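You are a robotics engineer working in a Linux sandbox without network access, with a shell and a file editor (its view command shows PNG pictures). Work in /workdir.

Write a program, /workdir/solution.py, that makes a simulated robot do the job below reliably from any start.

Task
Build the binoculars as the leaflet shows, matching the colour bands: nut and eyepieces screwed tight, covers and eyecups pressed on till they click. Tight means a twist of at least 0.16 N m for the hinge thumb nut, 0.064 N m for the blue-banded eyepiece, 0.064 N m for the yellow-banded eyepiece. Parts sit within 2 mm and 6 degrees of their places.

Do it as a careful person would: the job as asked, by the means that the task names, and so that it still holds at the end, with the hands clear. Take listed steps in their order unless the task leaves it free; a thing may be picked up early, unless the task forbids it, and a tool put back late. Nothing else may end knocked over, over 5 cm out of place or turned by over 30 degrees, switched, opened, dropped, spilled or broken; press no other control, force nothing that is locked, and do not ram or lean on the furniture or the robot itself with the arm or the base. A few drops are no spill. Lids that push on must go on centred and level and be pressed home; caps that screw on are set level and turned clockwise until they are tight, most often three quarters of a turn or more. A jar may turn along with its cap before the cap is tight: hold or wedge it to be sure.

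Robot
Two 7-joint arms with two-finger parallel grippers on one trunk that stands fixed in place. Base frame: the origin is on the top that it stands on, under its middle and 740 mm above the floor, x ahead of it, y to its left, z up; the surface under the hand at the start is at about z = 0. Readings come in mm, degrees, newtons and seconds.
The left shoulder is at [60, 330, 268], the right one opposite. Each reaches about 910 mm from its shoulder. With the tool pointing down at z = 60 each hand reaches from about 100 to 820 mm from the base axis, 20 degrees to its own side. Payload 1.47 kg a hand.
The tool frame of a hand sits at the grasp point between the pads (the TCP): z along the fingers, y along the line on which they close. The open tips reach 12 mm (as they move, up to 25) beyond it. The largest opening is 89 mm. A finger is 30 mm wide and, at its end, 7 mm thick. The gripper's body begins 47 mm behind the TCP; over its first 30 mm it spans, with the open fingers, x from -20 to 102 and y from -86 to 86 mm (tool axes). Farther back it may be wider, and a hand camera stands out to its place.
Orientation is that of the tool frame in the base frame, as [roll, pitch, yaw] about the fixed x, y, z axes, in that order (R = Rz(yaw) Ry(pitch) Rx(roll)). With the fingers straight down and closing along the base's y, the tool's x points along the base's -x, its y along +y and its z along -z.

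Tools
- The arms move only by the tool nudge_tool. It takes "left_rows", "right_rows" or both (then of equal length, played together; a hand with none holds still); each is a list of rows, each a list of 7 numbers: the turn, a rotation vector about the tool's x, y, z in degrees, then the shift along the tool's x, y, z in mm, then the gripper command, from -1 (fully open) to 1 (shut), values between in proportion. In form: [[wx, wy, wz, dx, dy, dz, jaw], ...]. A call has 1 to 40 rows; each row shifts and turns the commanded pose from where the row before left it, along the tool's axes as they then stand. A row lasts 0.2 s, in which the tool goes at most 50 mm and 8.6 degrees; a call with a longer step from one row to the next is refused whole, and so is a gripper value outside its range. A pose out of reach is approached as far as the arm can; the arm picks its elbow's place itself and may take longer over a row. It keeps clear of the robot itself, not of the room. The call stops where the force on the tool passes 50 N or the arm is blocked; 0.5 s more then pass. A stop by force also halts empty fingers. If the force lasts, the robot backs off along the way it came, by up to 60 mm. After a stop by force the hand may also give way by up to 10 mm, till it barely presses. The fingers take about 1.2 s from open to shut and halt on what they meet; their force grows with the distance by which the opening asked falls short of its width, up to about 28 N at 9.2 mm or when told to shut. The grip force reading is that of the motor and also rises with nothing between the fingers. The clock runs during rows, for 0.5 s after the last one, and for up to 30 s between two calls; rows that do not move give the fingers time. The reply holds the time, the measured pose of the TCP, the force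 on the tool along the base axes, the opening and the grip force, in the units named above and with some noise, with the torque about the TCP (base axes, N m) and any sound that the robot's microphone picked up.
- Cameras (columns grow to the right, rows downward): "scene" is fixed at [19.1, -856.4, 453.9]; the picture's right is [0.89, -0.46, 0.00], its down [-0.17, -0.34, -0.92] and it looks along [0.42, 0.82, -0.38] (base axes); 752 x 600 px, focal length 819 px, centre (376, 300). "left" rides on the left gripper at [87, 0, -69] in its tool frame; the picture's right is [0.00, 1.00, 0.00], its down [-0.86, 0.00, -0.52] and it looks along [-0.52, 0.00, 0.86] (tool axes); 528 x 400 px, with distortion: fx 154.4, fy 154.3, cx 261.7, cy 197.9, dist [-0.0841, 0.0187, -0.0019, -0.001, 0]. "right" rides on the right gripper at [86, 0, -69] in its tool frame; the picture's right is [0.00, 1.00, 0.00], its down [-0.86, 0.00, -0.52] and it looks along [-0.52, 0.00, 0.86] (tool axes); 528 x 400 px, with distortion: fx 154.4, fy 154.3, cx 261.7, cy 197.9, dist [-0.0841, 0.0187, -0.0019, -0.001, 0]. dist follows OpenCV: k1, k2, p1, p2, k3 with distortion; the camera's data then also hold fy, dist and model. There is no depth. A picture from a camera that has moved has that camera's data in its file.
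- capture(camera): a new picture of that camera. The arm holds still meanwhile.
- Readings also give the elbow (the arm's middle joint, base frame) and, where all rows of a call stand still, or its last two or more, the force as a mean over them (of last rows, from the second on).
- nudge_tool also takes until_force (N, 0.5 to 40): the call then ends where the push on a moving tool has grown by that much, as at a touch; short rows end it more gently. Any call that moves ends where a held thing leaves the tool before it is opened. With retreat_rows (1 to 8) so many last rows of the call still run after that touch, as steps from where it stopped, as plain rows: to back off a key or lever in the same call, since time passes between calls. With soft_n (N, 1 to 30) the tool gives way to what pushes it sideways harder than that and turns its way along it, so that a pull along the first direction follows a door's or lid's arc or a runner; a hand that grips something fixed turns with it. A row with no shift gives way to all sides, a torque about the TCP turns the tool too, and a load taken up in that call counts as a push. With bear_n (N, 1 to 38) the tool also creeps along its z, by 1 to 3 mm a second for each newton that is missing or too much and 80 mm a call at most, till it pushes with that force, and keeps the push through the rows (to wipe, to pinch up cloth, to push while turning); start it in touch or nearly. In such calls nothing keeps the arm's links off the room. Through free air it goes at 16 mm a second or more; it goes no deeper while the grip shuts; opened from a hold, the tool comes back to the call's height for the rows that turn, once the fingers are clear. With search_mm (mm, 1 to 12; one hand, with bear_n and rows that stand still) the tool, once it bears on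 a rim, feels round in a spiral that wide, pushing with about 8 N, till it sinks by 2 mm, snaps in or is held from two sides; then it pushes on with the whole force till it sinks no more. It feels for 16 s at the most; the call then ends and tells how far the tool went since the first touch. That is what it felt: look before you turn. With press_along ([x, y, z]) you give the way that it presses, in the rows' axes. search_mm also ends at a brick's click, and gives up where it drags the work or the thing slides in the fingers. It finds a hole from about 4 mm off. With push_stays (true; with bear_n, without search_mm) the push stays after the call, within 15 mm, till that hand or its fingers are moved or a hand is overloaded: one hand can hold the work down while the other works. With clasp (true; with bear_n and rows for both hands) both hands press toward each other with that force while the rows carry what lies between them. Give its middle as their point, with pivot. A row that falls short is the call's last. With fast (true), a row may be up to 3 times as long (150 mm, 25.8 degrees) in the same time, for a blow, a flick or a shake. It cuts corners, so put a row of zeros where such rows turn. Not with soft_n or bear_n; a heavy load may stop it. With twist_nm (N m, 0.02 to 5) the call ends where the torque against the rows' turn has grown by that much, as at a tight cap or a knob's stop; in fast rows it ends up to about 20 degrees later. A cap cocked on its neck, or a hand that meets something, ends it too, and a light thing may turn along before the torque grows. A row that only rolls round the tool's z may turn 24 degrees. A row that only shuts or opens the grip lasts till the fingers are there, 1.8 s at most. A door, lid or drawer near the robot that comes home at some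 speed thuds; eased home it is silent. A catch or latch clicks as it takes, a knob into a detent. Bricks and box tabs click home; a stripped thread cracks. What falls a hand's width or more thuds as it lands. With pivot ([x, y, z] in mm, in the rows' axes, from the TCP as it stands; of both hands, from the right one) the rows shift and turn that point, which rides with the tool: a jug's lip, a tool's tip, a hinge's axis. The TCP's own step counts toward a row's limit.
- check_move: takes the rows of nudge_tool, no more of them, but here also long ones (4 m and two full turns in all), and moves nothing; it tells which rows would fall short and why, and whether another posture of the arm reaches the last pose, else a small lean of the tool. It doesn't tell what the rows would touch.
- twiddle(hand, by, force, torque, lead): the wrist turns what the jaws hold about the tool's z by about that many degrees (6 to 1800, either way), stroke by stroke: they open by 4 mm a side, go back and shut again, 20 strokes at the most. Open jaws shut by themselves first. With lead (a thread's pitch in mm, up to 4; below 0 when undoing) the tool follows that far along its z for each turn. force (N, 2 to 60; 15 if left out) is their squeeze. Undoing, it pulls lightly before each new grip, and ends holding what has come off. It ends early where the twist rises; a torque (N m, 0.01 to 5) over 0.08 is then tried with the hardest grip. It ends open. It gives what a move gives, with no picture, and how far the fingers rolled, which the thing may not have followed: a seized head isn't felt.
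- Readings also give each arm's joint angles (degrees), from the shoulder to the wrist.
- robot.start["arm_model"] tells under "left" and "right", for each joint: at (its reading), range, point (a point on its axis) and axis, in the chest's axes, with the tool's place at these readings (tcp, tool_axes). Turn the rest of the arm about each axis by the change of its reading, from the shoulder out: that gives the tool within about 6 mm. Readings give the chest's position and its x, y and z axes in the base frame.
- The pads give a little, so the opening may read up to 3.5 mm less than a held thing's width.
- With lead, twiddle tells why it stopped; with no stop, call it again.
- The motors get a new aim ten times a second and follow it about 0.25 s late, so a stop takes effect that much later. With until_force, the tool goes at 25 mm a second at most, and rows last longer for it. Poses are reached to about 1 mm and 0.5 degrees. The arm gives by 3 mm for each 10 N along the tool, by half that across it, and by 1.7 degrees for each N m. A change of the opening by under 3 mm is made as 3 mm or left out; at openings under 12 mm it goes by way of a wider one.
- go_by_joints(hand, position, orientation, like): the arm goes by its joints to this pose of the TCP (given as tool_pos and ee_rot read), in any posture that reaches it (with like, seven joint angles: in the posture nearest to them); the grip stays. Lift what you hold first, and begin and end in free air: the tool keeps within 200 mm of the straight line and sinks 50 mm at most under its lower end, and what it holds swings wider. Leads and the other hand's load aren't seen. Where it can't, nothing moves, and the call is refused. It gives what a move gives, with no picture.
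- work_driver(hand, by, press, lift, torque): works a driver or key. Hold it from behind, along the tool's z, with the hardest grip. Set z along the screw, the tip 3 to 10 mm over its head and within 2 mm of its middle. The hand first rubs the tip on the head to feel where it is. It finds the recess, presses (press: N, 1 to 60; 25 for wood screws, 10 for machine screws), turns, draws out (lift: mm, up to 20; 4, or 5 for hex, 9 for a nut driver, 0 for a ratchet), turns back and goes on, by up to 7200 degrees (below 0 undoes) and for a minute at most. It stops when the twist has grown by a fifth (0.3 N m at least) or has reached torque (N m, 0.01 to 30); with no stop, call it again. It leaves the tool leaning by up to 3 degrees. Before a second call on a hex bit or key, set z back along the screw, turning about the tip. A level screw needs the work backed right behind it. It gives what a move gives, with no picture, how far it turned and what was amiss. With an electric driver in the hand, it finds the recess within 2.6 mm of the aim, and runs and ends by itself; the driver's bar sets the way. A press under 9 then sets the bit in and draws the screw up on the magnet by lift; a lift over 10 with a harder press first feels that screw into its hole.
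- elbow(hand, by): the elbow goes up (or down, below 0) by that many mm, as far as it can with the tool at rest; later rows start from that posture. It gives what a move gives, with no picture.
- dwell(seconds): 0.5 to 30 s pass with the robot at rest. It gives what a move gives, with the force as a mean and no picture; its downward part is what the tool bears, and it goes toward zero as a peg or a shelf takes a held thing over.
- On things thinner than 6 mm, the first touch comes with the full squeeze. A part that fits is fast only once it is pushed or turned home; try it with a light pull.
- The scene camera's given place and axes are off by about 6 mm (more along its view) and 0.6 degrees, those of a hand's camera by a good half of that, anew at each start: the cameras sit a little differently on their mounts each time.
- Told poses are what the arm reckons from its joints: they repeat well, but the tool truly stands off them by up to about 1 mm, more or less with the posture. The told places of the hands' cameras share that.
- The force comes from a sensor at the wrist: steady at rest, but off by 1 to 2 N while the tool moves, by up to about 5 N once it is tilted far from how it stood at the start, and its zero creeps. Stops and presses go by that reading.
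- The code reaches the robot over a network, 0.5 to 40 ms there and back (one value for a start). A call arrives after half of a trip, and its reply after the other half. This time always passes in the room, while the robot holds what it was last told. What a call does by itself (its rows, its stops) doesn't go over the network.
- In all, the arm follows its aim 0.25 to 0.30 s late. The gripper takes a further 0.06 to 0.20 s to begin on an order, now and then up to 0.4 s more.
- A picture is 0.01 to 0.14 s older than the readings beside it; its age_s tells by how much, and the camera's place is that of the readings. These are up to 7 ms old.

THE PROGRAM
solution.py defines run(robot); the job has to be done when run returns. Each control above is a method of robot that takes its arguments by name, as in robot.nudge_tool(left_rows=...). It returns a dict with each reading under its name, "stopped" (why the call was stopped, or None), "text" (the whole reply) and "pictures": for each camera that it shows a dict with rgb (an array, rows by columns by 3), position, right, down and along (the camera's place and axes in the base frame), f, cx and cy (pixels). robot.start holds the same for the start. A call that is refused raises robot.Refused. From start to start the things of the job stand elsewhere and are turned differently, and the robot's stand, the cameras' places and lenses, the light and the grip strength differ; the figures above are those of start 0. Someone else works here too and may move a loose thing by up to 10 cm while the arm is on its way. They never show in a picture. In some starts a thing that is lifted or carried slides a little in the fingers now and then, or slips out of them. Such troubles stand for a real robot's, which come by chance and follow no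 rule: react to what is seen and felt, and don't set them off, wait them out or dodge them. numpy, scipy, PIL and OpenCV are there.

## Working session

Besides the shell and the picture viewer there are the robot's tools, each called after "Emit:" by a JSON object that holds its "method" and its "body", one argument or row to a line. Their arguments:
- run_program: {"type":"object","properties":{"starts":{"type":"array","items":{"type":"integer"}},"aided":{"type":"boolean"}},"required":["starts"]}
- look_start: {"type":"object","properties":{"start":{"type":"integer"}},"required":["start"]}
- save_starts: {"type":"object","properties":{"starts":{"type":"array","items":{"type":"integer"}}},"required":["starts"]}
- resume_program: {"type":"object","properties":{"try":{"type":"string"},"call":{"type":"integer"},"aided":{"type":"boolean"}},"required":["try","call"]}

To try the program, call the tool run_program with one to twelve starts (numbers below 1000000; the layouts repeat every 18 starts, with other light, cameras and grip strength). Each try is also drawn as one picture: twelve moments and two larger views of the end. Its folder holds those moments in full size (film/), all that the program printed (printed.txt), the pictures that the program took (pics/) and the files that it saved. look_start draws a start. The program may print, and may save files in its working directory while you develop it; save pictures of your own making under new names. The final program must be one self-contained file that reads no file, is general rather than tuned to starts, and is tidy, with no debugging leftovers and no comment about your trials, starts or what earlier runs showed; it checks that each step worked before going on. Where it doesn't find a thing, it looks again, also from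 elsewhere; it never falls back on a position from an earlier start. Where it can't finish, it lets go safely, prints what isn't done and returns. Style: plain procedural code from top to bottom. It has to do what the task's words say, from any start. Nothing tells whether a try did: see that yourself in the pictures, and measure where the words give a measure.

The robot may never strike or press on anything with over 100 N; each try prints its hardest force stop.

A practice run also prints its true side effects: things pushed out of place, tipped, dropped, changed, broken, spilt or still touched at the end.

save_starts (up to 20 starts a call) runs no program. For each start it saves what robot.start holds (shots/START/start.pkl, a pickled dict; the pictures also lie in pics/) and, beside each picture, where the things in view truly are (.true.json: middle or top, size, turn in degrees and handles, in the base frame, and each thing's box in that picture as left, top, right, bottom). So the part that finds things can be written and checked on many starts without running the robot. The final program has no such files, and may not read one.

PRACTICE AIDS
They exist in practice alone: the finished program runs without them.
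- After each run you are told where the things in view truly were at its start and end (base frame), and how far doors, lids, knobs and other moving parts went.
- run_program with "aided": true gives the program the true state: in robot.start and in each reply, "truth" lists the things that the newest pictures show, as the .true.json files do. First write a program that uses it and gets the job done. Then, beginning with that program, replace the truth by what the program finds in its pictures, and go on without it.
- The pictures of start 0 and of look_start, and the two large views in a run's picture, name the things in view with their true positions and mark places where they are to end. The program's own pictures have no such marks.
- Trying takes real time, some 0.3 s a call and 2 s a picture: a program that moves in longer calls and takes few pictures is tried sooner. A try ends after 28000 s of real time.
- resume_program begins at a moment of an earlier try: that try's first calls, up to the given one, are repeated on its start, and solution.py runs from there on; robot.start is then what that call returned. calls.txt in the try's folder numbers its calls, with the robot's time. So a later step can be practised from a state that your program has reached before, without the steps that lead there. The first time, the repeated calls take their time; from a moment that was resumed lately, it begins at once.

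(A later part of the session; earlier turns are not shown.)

View /workdir/v/a.png

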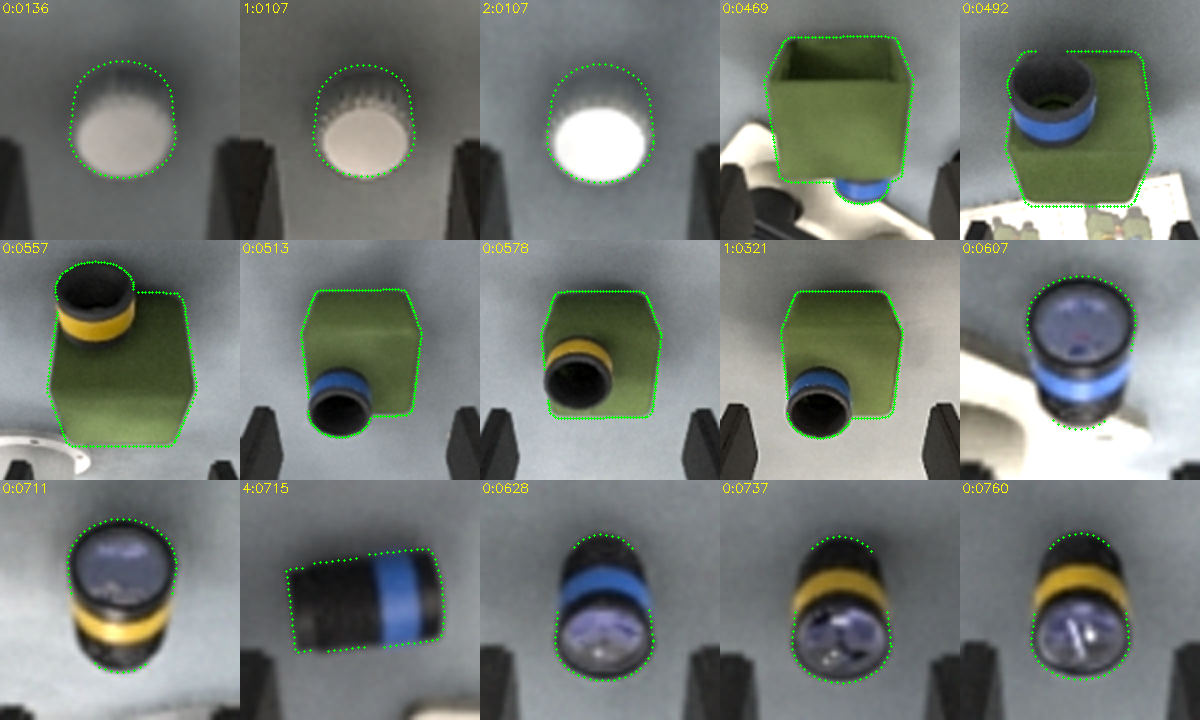

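```bash
cd /workdir && wc -l src/* && cat mk.sh && cat src/a_head.py src/b_arm.py
```

```text
   62 src/a_head.py
  154 src/b_arm.py
   45 src/c_cam.py
   58 src/d_map.py
   49 src/d_parts.py
  116 src/e_find.py
  115 src/f_fit.py
   81 src/f_mount.py
  159 src/g_plan.py
  169 src/h_take.py
  161 src/i_fit.py
 1169 total
#!/bin/bash
# mk.sh [final | statefile [last]]
cd /workdir
if [ "$1" = final ]; then cat src/*.py > solution.py; else (cat src/*.py tools/dev.py; echo "RESUME='$1'; LAST=${2:-99}") > solution.py; fi
python3 -m py_compile solution.py && wc -l solution.py
"""Builds the binoculars: finds the parts with the hand cameras and fits them in the leaflet's order.

Lengths are in mm and angles in degrees. A hand's attitude is a heading (where its camera side
points on the table), a tilt about the closing line (above 0 raises the camera) and a sideways lean.
"""
import functools
import itertools

import cv2
import numpy as np
from scipy.ndimage import gaussian_filter1d
from scipy.optimize import least_squares
from scipy.spatial.transform import Rotation

SIDE = {"left": 1, "right": -1}
OTHER = {"left": "right", "right": "left"}
UP = np.array([0.0, 0.0, 1.0])
FULL_GAP = 89.0
TRAVEL_Z = 320.0
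CAMERA_ON_TOOL = np.array([87.0, 0.0, -69.0])

state = {}


# ---------------------------------------------------------------- geometry

def wrap(angle):
    return (angle + 180) % 360 - 180


def toward(heading):
    return np.array([np.cos(np.radians(heading)), np.sin(np.radians(heading)), 0.0])


def bearing(vector):
    return np.degrees(np.arctan2(vector[1], vector[0]))


def about(axis, angle):
    return Rotation.from_euler(axis, angle, degrees=True).as_matrix()


def attitude(heading, tilt=0.0, lean=0.0):
    return about("xyz", [180 + lean, -tilt, heading])


def angles_of(axes):
    roll, pitch, yaw = Rotation.from_matrix(axes).as_euler("xyz", degrees=True)
    return yaw, -pitch, wrap(roll - 180)


def unit(vectors):
    return vectors / np.maximum(np.linalg.norm(vectors, axis=-1, keepdims=True), 1e-9)


def dot(a, b):
    return (a * b).sum(-1)


def angle_about(a, b, axis):
    return np.degrees(np.arctan2(dot(np.cross(a, b), axis), dot(a, b)))


# ---------------------------------------------------------------- arms

JOINT_LOW = np.array([-170, -110, -170, 5, -170, -90, -165])
JOINT_HIGH = np.array([170, 112, 170, 172, 170, 172, 165])
ROLL_RANGE = 145


def shoulder(hand):
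    return np.array([60.0, 330.0 * SIDE[hand], 268.0])


def tip_reach(gap):
    """How far the finger tips stand beyond the TCP at this opening."""
    return np.sqrt(55 ** 2 - (gap / 2 - 9) ** 2) - 30.04


def easy_posture(hand, position, axes):
    """The least strained joint angles for a tool pose and their strain, or (None, inf)."""
    sign = -SIDE[hand]
    q7 = np.tile(np.arange(-164, 165, 4.0), 4)
    fold, flip = np.repeat([[1, 1, -1, -1], [1, -1, 1, -1]], len(q7) // 4, axis=1)
    roll, z7 = np.radians(sign * q7)[:, None], axes[:, 2]
    x6 = np.sin(roll) * axes[:, 1] - np.cos(roll) * axes[:, 0]
    span = position - 246.8 * z7 + 76 * x6 - shoulder(hand)
    length, line = np.linalg.norm(span, axis=1), unit(span)
    upper, fore = np.hypot(293, 52.5), np.hypot(342.5, 77.5)
    bend = (length ** 2 - upper ** 2 - fore ** 2) / (2 * upper * fore)
    q4 = np.arccos(np.clip(bend, -1, 1)) + np.arctan2(52.5, 293) + np.arctan2(77.5, 342.5)
    sideways, forward = dot(line, x6), dot(line, z7)
    lean = (342.5 + 293 * np.cos(q4) + 52.5 * np.sin(q4)) / length / np.maximum(np.hypot(sideways, forward), 1e-9)
    pitch = (np.arctan2(sideways, forward) + fold * np.arccos(np.clip(lean, -1, 1)))[:, None]
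    z4 = np.cos(pitch) * z7 + np.sin(pitch) * x6
    x4 = unit(line - dot(line, z4)[:, None] * z4) * np.sign(52.5 * np.cos(q4) - 293 * np.sin(q4) - 77.5)[:, None]
    y4 = np.cross(z4, x4)
    z3 = np.cos(q4)[:, None] * z4 - np.sin(q4)[:, None] * x4
    y2, y6 = unit(np.cross(UP, z3)) * flip[:, None], np.cross(z7, x6)
    joints = np.c_[sign * angle_about(np.array([0.0, 1.0, 0.0]), y2, UP), angle_about(UP, z3, y2),
                   sign * angle_about(y2, y4, z3), np.degrees(q4), sign * angle_about(y4, y6, z4),
                   angle_about(z4, z7, y6), q7]
    joints = joints[(abs(bend) < 1) & (abs(lean) < 1) & np.all((joints > JOINT_LOW) & (joints < JOINT_HIGH), axis=1)]
    if not len(joints):
        return None, np.inf
    margin = np.minimum(joints - JOINT_LOW, JOINT_HIGH - joints)
    swivel = joints[:, 2] * np.minimum(abs(joints[:, 1]) / 15, 1)
    strain = (swivel / 60) ** 2 + (joints[:, 4] / 90) ** 2 + (np.maximum(1 - margin / 20, 0) ** 2).sum(1)
    return joints[np.argmin(strain)], strain.min()


def command(name, **arguments):
    reply = getattr(state["robot"], name)(**arguments)
    if "left_tool_pos" in reply and name != "check_move":
        state["reply"] = reply
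    return reply


def reading(hand, name):
    return np.array(state["reply"][hand + "_" + name], float)


def tool_pose(hand):
    return reading(hand, "tool_pos"), about("xyz", reading(hand, "ee_rot"))


def rows_through(hand, poses):
    position, axes = tool_pose(hand)
    rows = []
    for next_position, next_axes in poses:
        rows.append([*Rotation.from_matrix(axes.T @ next_axes).as_rotvec(degrees=True), *axes.T @ (next_position - position)])
        position, axes = next_position, next_axes
    return rows


def in_steps(start, poses, step=45.0, turn=8.0):
    """Cuts the way through the poses into steps that one row can make."""
    steps = []
    for (p0, axes0), (p1, axes1) in zip([start] + poses, poses):
        spin = Rotation.from_matrix(axes0.T @ axes1).as_rotvec(degrees=True)
        count = int(max(np.linalg.norm(p1 - p0) / step, np.linalg.norm(spin) / turn)) + 1
        for share in np.arange(1, count + 1) / count:
            steps.append((p0 + share * (p1 - p0), axes0 @ Rotation.from_rotvec(share * spin, degrees=True).as_matrix()))
    return steps


def follow(hand, poses, step=45.0, rest=0, **options):
    """Moves through the poses; tells whether something stopped the hand."""
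    steps = in_steps(tool_pose(hand), poses, step)
    rows = rows_through(hand, steps + steps[-1:] * rest)
    return any(nudge(hand, rows[first:first + 40], **options) for first in range(0, len(rows), 40))


def nudge(hand, rows, **options):
    """Plays rows of six numbers with the jaws as they are; tells whether something stopped the hand."""
    rows = [[*map(float, row), state["jaw"][hand]] for row in rows]
    return bool(command("nudge_tool", **{hand + "_rows": rows}, **options)["stopped"])


def set_gap(hand, gap):
    state["jaw"][hand] = float(np.clip(1 - 2 * gap / FULL_GAP, -1, 1))
    nudge(hand, [np.zeros(6)])


def settle(hand, position, axes):
    for _ in range(4):
        follow(hand, [(position, axes)], step=10)
        if np.linalg.norm((tool_pose(hand)[0] - position)[:2]) < 0.35:
            break


def rise(hand, by):
    position, axes = tool_pose(hand)
    return follow(hand, [(position + by * UP, axes)], step=min(by / 2, 20))


def swing(hand, position, axes, level):
    """Poses that take the tool up to the level and round the shoulder till it stands over the given pose."""
    joints = easy_posture(hand, position, axes)[0]
    ends = []
    for (point, frame), roll in ((tool_pose(hand), reading(hand, "joint angles")[6]),
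                                 ((position, axes), 0.0 if joints is None else joints[6])):
        offset = point - shoulder(hand)
        heading, tilt, lean = angles_of(frame)
        twist = roll * SIDE[hand] + wrap(heading - bearing(offset) - roll * SIDE[hand])
        ends.append(np.array([np.hypot(*offset[:2]), bearing(offset), twist, tilt, lean, max(level, point[2])]))
    change = ends[1] - ends[0]
    length = np.linalg.norm([change[0], np.radians(change[1]) * max(ends[0][0], ends[1][0]), change[5]])
    count = int(max(length / 44, np.linalg.norm([change[1] + change[2], *change[3:5]]) / 7.9)) + 1
    return [(shoulder(hand) * [1, 1, 0] + radius * toward(azimuth) + height * UP, attitude(azimuth + twist, tilt, lean))
            for radius, azimuth, twist, tilt, lean, height in np.linspace(ends[0], ends[1], count + 1)]


def arrived(hand, position, axes):
    now, now_axes = tool_pose(hand)
    return np.linalg.norm(now - position) < 4 and Rotation.from_matrix(now_axes.T @ axes).magnitude() < np.radians(3)


def reachable(hand, poses):
    poses = poses[:-2:len(poses) // 30 + 1] + poses[-2:]
    rows = [[*map(float, row), state["jaw"][hand]] for row in rows_through(hand, poses)]
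    return hand + " hand would fall short" not in command("check_move", **{hand + "_rows": rows})


def travel(hand, position, axes, level=TRAVEL_Z, rest=0):
    follow(hand, swing(hand, position, axes, level) + [(position, axes)], rest=rest)
    return arrived(hand, position, axes)


def park(hand):
    position = shoulder(hand) * [1, 1, 0] + 380 * toward(60 * SIDE[hand]) + TRAVEL_Z * UP
    axes = attitude(60 * SIDE[hand])
    if not arrived(hand, position, axes):
        travel(hand, position, axes)
        if abs(reading(hand, "joint angles")[2]) > 15:
            command("elbow", hand=hand, by=200)
```

```bash
cd /workdir && cat src/c_cam.py src/d_map.py src/d_parts.py
```

```text
# ---------------------------------------------------------------- cameras

def picture_axes(picture):
    return np.array([picture["right"], picture["down"], picture["along"]], float)


def nominal_mount(hand):
    """The told place and axes of a hand camera in its tool's frame."""
    picture = state["robot"].start["pictures"][hand]
    position, axes = tool_pose(hand)
    return axes.T @ (np.array(picture["position"]) - position), picture_axes(picture) @ axes


def take_view(hand):
    picture = command("capture", camera=hand)["pictures"][hand]
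    return {"hand": hand, "rgb": np.asarray(picture["rgb"], np.float32), "gap": float(reading(hand, "finger_gap")),
            "position": tool_pose(hand)[0], "axes": picture_axes(picture).T @ state["mount"][hand][1],
            "focal": np.array([picture["f"], picture["fy"]]), "centre": np.array([picture["cx"], picture["cy"]]),
            "dist": np.array(picture["dist"], float)}


def aim(view, error=None):
    """Sets the view's camera place and axes from the tool pose and the mount's error."""
    error = state["mount_error"][view["hand"]] if error is None else error
    place, axes = state["mount"][view["hand"]]
    view["eye"] = view["position"] + view["axes"] @ (place + axes.T @ error[:3])
    view["frame"] = Rotation.from_rotvec(error[3:], degrees=True).as_matrix() @ axes @ view["axes"].T
    return view


def project(view, points):
    local = (points - view["eye"]) @ view["frame"].T
    x, y = np.moveaxis(np.clip(local[..., :2] / np.maximum(local[..., 2:], 1e-3), -4, 4), -1, 0)
    k1, k2, p1, p2 = view["dist"][:4]
    r2 = x * x + y * y
    gain = 1 + k1 * r2 + k2 * r2 * r2
    bent = np.stack([x * gain + 2 * p1 * x * y + p2 * (r2 + 2 * x * x),
                     y * gain + 2 * p2 * x * y + p1 * (r2 + 2 * y * y)], -1)
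    return bent * view["focal"] + view["centre"]


def pixels_at(image, spots, how=cv2.INTER_LINEAR):
    return cv2.remap(image, spots.astype(np.float32), None, how)


# ---------------------------------------------------------------- the table from above

MAP_STEP = 2.0
MAP_X = np.arange(-40.0, 720.0, MAP_STEP)
MAP_Y = np.arange(-640.0, 640.0, MAP_STEP)
MAP = np.stack(np.meshgrid(MAP_X, MAP_Y, [0.0], indexing="ij"), -1)[:, :, 0]


def corners(x0, x1, y0, y1, z0, z1, step=1000):
    """Points that fill a box, at least its corners."""
    sides = [np.linspace(low, high, int((high - low) / step) + 2) for low, high in ((x0, x1), (y0, y1), (z0, z1))]
    return np.stack(np.meshgrid(*sides), -1).reshape(-1, 3)


def open_picture(view, hiding=()):
    """How many pixels each pixel lies from the hand, from the given solids and from the picture's border."""
    half = view["gap"] / 2
    fingers = [corners(-17, 17, half - 1, half + 9, -30, tip_reach(view["gap"]) + 1),
               corners(-20, 20, half - 1, half + 35, -47, -28)]
    free = np.zeros(view["rgb"].shape[:2], np.uint8)
    free[2:280, 2:-2] = 1
    for solid in [view["position"] + block * [1, side, 1] @ view["axes"].T for block in fingers for side in (1, -1)] + list(hiding):
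        spots = np.clip(project(view, solid), -2000, 2000)
        cv2.fillConvexPoly(free, cv2.convexHull(np.round(spots).astype(np.int32)), 0)
    return cv2.distanceTransform(free, cv2.DIST_L2, 3)


def tones(rgb):
    """Lightness, red against green and yellow against blue, on a logarithmic scale."""
    return np.log(np.maximum(rgb, 0) + 10) @ np.float32([[1 / 3, 1, 0.5], [1 / 3, -1, 0.5], [1 / 3, 0, -1]])


def table_tone(tone, weight):
    """The tone of the bare table at each cell, carried on under whatever lies on it."""
    level = np.median(tone[weight > 0.2 * weight.max()], axis=0)
    for spread, slack in ((40, 0.45), (20, 0.25), (14, 0.12)):
        off = abs(tone - level)
        bare = np.float32((off[..., 0] < slack) & (off[..., 1:].max(-1) < 0.09) & (weight > 0))[..., None]
        share = cv2.GaussianBlur(bare, (0, 0), spread)[..., None] + 0.03
        level = level + cv2.GaussianBlur((tone - level) * bare, (0, 0), spread) / share
    return level


def top_map(views, height, hiding=()):
    """Blends the views into a map of tones relative to the table's; also gives how well each cell is seen."""
    total, seen = np.zeros(MAP.shape, np.float32), np.zeros(MAP.shape[:2], np.float32)
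    points = MAP + height * UP
    for view in views:
        spots, ray = project(aim(view), points), unit(points - view["eye"])
        clear = np.minimum(open_picture(view) / 15, 1) * np.minimum(open_picture(view, hiding) / 3, 1)
        weight = np.float32(pixels_at(clear, spots) * np.maximum(-ray[..., 2] - 0.5, 0) ** 4
                            * np.clip((ray @ view["frame"][2] - 0.45) * 10, 0, 1))
        tone = tones(pixels_at(view["rgb"], spots))
        total += weight[..., None] * (tone - table_tone(tone, weight))
        seen += weight
    return total / (seen[..., None] + 1e-7), seen



# ---------------------------------------------------------------- the parts

# Length, width and height of each kind as it stands in the binoculars, its origin in the middle of its foot.
SIZES = {
    "collar": (18, 18, 14), "red ring": (28, 28, 10), "nut": (24, 24, 14),
    "mounted prism": (42, 22, 20), "bare prism": (42, 20, 20),
    "blue cover": (59, 58, 71), "yellow cover": (59, 58, 71),
    "blue eyepiece": (24, 24, 36), "yellow eyepiece": (24, 24, 36),
    "dioptre ring": (34, 34, 9), "eyecup": (35, 35, 18),
}
LAID_DOWN = [kind for kind in SIZES if "cover" in kind or "eyepiece" in kind]
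# For what is screwed on: travel per turn, travel in all, degrees per row and the twist to end with.
THREADS = {"nut": (1.2, 7.3, 12, 0.21), "blue eyepiece": (9, 13, 6, 0.09), "yellow eyepiece": (9, 13, 6, 0.09)}
ON_ITS_SIDE = np.array([[0.0, 0.0, 1.0], [-1.0, 0.0, 0.0], [0.0, -1.0, 0.0]])


def is_round(part):
    return not part["lying"] and SIZES[part["kind"]][0] == SIZES[part["kind"]][1]


def extent(part):
    """A part's size on the table: along its heading, across it and upward."""
    length, width, height = SIZES[part["kind"]]
    return (height, length, width) if part["lying"] else (length, width, height)


def part_pose(part):
    """Origin and axes of a part on the table. A lying one's heading is where its top points."""
    axes = about("z", part["heading"])
    if not part["lying"]:
        return part["place"], axes
    length, _, height = extent(part)
    return part["place"] + axes @ [-length / 2, 0, height / 2], axes @ ON_ITS_SIDE


def outside(shape, points):
    """How far the points lie outside a disc (a radius) or a rectangle (x0, x1, y0, y1)."""
    x, y = points[..., 0], points[..., 1]
    if np.isscalar(shape):
        return np.hypot(x, y) - shape
    return np.max([shape[0] - x, x - shape[1], shape[2] - y, y - shape[3]], axis=0)


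def footprint(part, points):
    length, width, _ = extent(part)
    shape = length / 2 if is_round(part) else (-length / 2, length / 2, -width / 2, width / 2)
    return outside(shape, (points - part["place"]) @ about("z", part["heading"]))
```

```bash
cd /workdir && cat src/e_find.py src/f_fit.py
```

```text
# ---------------------------------------------------------------- finding the parts on the map

BLACK, OLIVE, BLUE, YELLOW = (-1.1, 0, 0), (-0.33, -0.1, 0.4), (-0.2, -0.27, -0.5), (-0.17, 0.18, 0.85)
# Patches as they show on the map, later ones over earlier ones: a tone and a radius or (x0, x1, y0, y1).
LOOKS = {
    "collar": [((-0.15, 0.24, 0.9), 9.5), ((-1.0, 0.24, 0.8), 4.5)],
    "red ring": [((-0.2, 0.9, 0.52), 14.5), ((-0.95, 0.7, 0.4), 4.5)],
    "nut": [((0.47, 0.04, 0.08), 11.3)],
    "mounted prism": [((-0.62, 0.03, 0.05), (-23, 23, -12.5, 12.5))],
    "bare prism": [((-0.3, 0, 0), (-18, 18, -13, 13))],
    "blue cover": [(OLIVE, (-39, 19, -31, 31)), (BLUE, (22, 33, -4, 27))],
    "yellow cover": [(OLIVE, (-39, 19, -31, 31)), (YELLOW, (22, 33, -4, 27))],
    "blue eyepiece": [(BLACK, (-19, 19, -12, 12)), (BLUE, (2, 12, -12, 12))],
    "yellow eyepiece": [(BLACK, (-19, 19, -12, 12)), (YELLOW, (2, 12, -12, 12))],
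    "dioptre ring": [((0.4, 0.04, 0.08), 17), ((-0.38, 0, 0.02), 12.3)],
    "eyecup": [((-1.3, 0, 0), 18.5), ((-0.57, 0, 0), 9)],
}
LOW_MAP, HIGH_MAP = 9.0, 46.0
PLATE = (-45, 46, -100, 100)
PIN_TOP = 105.0
PILLARS = (([0, 0, 0], 60), ([60, 330, 0], 74), ([60, -330, 0], 74))


def best_pattern(picture, zones, headings, region):
    """Where in a region of the map the weighted means over some rectangles add up highest: fit, place, heading."""
    half = int(max(np.abs(shape).max() for _, shape, _ in zones) / MAP_STEP) + 4
    cells = np.stack(np.meshgrid(*[np.arange(-half, half + 1) * MAP_STEP] * 2, indexing="ij"), -1)
    results = []
    for heading in headings:
        gaps = [(weight, outside(shape, cells @ about("z", heading)[:2, :2]), depth) for weight, shape, depth in zones]
        masks = [(weight, (gap <= 0) & (gap > -depth)) for weight, gap, depth in gaps]
        fit = cv2.filter2D(picture, -1, np.float32(sum(weight * mask / mask.sum() for weight, mask in masks)))
        fit *= outside(region, MAP) < 0
        results.append((fit.max(), MAP[np.unravel_index(fit.argmax(), fit.shape)], heading))
    return max(results, key=lambda result: result[0])


def find_stand_and_leaflet(views):
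    """Finds the bright stand plate with the dark body on it, and the leaflet's pale front edge behind them."""
    tone = top_map(views, LOW_MAP)[0]
    zones = ((1, (-44, 44, -98, 98), 10), (-1, (-52, 52, -106, 106), 8), (-0.5, (-24, 24, -62, 62), 24))
    fit, state["body"], _ = best_pattern(np.clip(tone[..., 0], -0.4, 0.4), zones, [0], (130, 500, -300, 300))
    pale = np.clip(tone[..., 0] + 2 * tone[..., 2], -0.1, 0.5)
    zones = ((1, (0, 10, -210, 210), 9), (-1, (-12, -2, -210, 210), 9))
    state["leaflet"] = best_pattern(pale, zones, np.arange(-15, 15.1, 1.5), (state["body"][0] + 120, 700, -400, 400))[1:]
    return fit > 0.25


def body_top():
    return max([PIN_TOP] + [part["place"][2] + extent(part)[2] for part in state["fitted"]])


def tall_things():
    """The leaflet and the body, as points whose hulls hide the table behind them."""
    place, heading = state["leaflet"]
    sheet = corners(0, 1, -212, 212, 0, 268, step=30)
    sheet[:, 0] = sheet[:, 2] / 2.4 + sheet[:, 0] * (268 - sheet[:, 2]) * 0.7 - 4
    return [place + sheet @ about("z", heading).T, state["body"] + corners(-31, 31, -76, 76, 9, body_top() - 12)]


def template(kind, heading):
    """The part's tones on map cells about its middle, and the cells on which to compare them."""
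    half = int(max(np.max(np.abs(shape)) for _, shape in LOOKS[kind]) * 0.75) + 7
    cells = np.stack(np.meshgrid(*[np.arange(-half, half + 1) * MAP_STEP] * 2, indexing="ij"), -1)
    gaps = [outside(shape, cells @ about("z", heading)[:2, :2]) for _, shape in LOOKS[kind]]
    away = np.min(gaps, axis=0)
    paint = np.exp(-np.maximum(away, 0) / 7)[..., None] * [-0.22, 0, 0]
    for (tone, _), gap in zip(LOOKS[kind], gaps):
        paint += (tone - paint) / (1 + np.exp(gap / 1.1))[..., None]
    return np.float32(paint), np.float32(away < 9)


def matches(tone, kind):
    """The likely places of a kind of part; a fit of 1 is perfect and one of 0 is bare table."""
    stress = np.float32([1.0, 2.5, 1.8])
    tone = cv2.GaussianBlur(tone * stress, (0, 0), 0.8)
    power = (tone ** 2).sum(-1)
    headings = [0] if np.isscalar(LOOKS[kind][0][1]) else range(0, 180 if "prism" in kind else 360, 12)
    fits = []
    for heading in headings:
        paint, window = template(kind, heading)
        paint = cv2.GaussianBlur(paint * stress, (0, 0), 0.8) * window[..., None]
        shared = sum(cv2.filter2D(tone[..., k], -1, paint[..., k]) for k in range(3))
        fits.append(2 * shared / (cv2.filter2D(power, -1, window) + (paint ** 2).sum()))
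    best, turn = np.max(fits, axis=0), np.argmax(fits, axis=0)
    peaks = np.argwhere((best == cv2.dilate(best, np.ones((11, 11)))) & (best > 0.55))
    return [{"kind": kind, "fit": best[i, j], "place": MAP[i, j], "heading": headings[turn[i, j]],
             "lying": kind in LAID_DOWN} for i, j in peaks]


def find_parts(maps, wanted):
    """The best match on the maps for each entry in the list of wanted kinds, as far as they are seen."""
    free = (outside(PLATE, MAP - state["body"]) > 0)[..., None]
    found, wanted = [], list(wanted)
    likely = [part for kind in set(wanted) for part in matches(maps[HIGH_MAP if "cover" in kind else LOW_MAP] * free, kind)]
    for part in sorted(likely, key=lambda part: -part["fit"]):
        apart = [footprint(other, part["place"]) for other in found] + [outside(r, part["place"] - at) for at, r in PILLARS]
        if part["kind"] in wanted and min(apart) > 7:
            wanted.remove(part["kind"])
            found.append(part)
    return found


def find_furniture(tone, seen):
    """The heights of what stands on the table besides the job's own things."""
    known = [footprint(part, MAP) - (26 if "cover" in part["kind"] else 9) for part in state["parts"]]
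    place, heading = state["leaflet"]
    on_leaflet = (MAP - place) @ about("z", heading)
    known += [outside(PLATE, MAP - state["body"]) - 10, outside((-12, 400, -220, 220), on_leaflet)]
    marked = ((abs(tone[..., 0]) > 0.2) | (abs(tone[..., 1:]).max(-1) > 0.1)) & (np.min(known, axis=0) > 0)
    marked = cv2.morphologyEx(np.uint8(marked & (MAP[..., 0] > state["body"][0] + 120)), cv2.MORPH_OPEN, np.ones((8, 8)))
    heights = np.maximum(85.0 * np.maximum.accumulate(marked, axis=0), 8.0 * (seen < 2e-5))
    slope = np.clip(14 + 2.4 * on_leaflet[..., 0], 5, 272) * (outside((-8, 400, -213, 213), on_leaflet) < 0)
    return np.maximum(heights, slope)


# ---------------------------------------------------------------- measuring a part by its edges

def circle(radius, z, x=0.0, y=0.0):
    angles = np.linspace(0, 2 * np.pi, 32, endpoint=False)
    return np.c_[x + radius * np.cos(angles), y + radius * np.sin(angles), np.full(32, z)]


def drum(radius, z0, z1, x=0.0, y=0.0):
    return np.vstack([circle(radius, z0, x, y), circle(radius, z1, x, y)])


def cover_solids(side):
    posts = [np.vstack([drum(5, 0, 50, x, y), circle(2, 54, x, y)]) for x in (-24.6, 24.6) for y in (-24, 24)]
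    return [np.vstack(posts), drum(15.3, 54, 71, -10.9, -9.6 * side)]


EYEPIECE = [drum(10.4, 0, 6), drum(11.2, 6, 20), drum(11.9, 20, 36)]
# Each part is made of convex solids; its rims are circles that show within its outline from above.
SOLIDS = {
    "collar": [drum(9, 0, 14)], "red ring": [drum(14, 0, 10)], "nut": [drum(12, 0, 14)],
    "mounted prism": [corners(-21, 21, -11, 11, 0, 20)],
    "bare prism": [np.vstack([corners(-21, 21, -10, 10, 0, 1.5), corners(-3, 3, -10, 10, 19, 20)])],
    "blue cover": cover_solids(1), "yellow cover": cover_solids(-1),
    "blue eyepiece": EYEPIECE, "yellow eyepiece": EYEPIECE,
    "dioptre ring": [drum(17, 0, 9)], "eyecup": [np.vstack([circle(15.5, 0), circle(17.5, 18)])],
}
RIMS = {"collar": [circle(4.6, 14)], "red ring": [circle(4.6, 10)], "dioptre ring": [circle(12.8, 9)]}


def outline(view, kind, origin, axes):
    """Points on the edges of a part as the view sees them, and for each a point a little farther along its edge."""
    solids = [origin + solid @ axes.T for solid in SOLIDS[kind] + RIMS.get(kind, [])]
    flats = [np.float32(project(view, solid)) for solid in solids]
    hulls = [cv2.convexHull(flat, returnPoints=False)[:, 0] for flat in flats]
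    edges = []
    for k, hull in enumerate(hulls):
        loop = np.r_[hull, hull[0]]
        way = np.r_[0, np.cumsum(np.linalg.norm(np.diff(flats[k][loop], axis=0), axis=1))]
        marks = np.arange(0, way[-1] - 0.3, max(1.5, way[-1] / 150)) + [[0], [0.3]]
        pairs = np.stack([np.interp(marks, way, values) for values in solids[k][loop].T], -1)
        others = [flats[m][hulls[m]] for m in range(len(SOLIDS[kind])) if m != k < len(SOLIDS[kind])]
        shown = [all(cv2.pointPolygonTest(other, spot, True) < -1 for other in others) for spot in project(view, pairs[0]).tolist()]
        edges.append(pairs[:, shown])
    return np.concatenate(edges, axis=1)


def normals(view, points, ahead):
    along = project(view, ahead) - project(view, points)
    return unit(np.c_[-along[:, 1], along[:, 0]])


def slopes(view):
    """The colour gradients of a view, relative to its usual brightness, and its open pixels."""
    if "slopes" not in view:
        smooth = cv2.GaussianBlur(view["rgb"], (0, 0), 0.7) / np.median(view["rgb"][20:200, 150:380])
        view["slopes"] = np.gradient(smooth, axis=1), np.gradient(smooth, axis=0), open_picture(view)
    return view["slopes"]


def edge_support(view, spots, across):
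    """How clearly the view shows an edge at each spot, from 0 to 1."""
    right, down, _ = slopes(view)
    change = (pixels_at(right, spots, cv2.INTER_CUBIC) * across[:, :1] + pixels_at(down, spots, cv2.INTER_CUBIC) * across[:, 1:])
    strength = np.linalg.norm(change, axis=-1)
    return strength / (strength + 0.12)


def shifted(points, middle, frame, move):
    """Points after a move in the plane of the frame's first two axes and a turn about its third."""
    return (points - middle) @ Rotation.from_rotvec(frame[:, 2] * move[2], degrees=True).as_matrix().T + middle + frame[:, :2] @ move[:2]


def fit_pose(views, kind, origin, axes, frame, reach, turn):
    """Slides and turns a part in the frame's plane till its outline meets the edges in the views best."""
    while reach > 0.15:
        middle = origin + axes[:, 2] * SIZES[kind][2] / 2
        steps = np.linspace(-1, 1, 15 if reach > 3 else 7)
        moves = np.stack(np.meshgrid(steps * reach, steps * reach, np.linspace(-turn, turn, 7 if turn else 1)), -1).reshape(-1, 3)
        total, count = np.zeros(len(moves)), 1e-9
        for view in views:
            if abs(project(view, middle) - view["centre"]).max() > 300:
                continue
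            points, ahead = outline(view, kind, origin, axes)
            spots = project(view, points)
            shown = pixels_at(slopes(view)[2], spots[None])[0] > 1
            if shown.sum() > 5:
                rates = np.array([project(view, shifted(points, middle, frame, move)) - spots for move in np.eye(3)])
                trials = spots[shown] + np.tensordot(moves, rates[:, shown], 1)
                total += edge_support(view, trials, normals(view, points, ahead)[shown]).sum(1)
                count += shown.sum()
        move = moves[total.argmax()]
        origin, axes = shifted(origin, middle, frame, move), Rotation.from_rotvec(frame[:, 2] * move[2], degrees=True).as_matrix() @ axes
        reach, turn = reach / 3.5, turn / 2.5
    return origin, axes, total.max() / count


def measure(part, views, reach, turn):
    """The part with the place and heading that the views show, and their support for it."""
    start = part_pose(part)[1]
    origin, axes, support = fit_pose(views, part["kind"], *part_pose(part), np.eye(3), reach, 0 if is_round(part) else turn)
    middle = origin + axes[:, 2] * SIZES[part["kind"]][2] / 2
    return dict(part, place=middle * [1, 1, 0], heading=part["heading"] + bearing((axes @ start.T)[:, 0]), support=support)


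def sharpen(part, views):
    """Measures a part from the map in the views that see it most steeply."""
    def steepness(view):
        shown = pixels_at(slopes(view)[2], project(view, part["place"][None, None]))[0, 0] > 12
        return shown * unit(view["eye"] - part["place"])[2]
    views = [view for view in sorted(views, key=steepness)[-4:] if steepness(view) > 0.5]
    turns = range(0, 180, 20) if part["kind"] == "bare prism" else [0]
    trials = [measure(dict(part, heading=part["heading"] + turn), views, 8, 12) for turn in turns]
    return max(trials, key=lambda trial: trial["support"])
```

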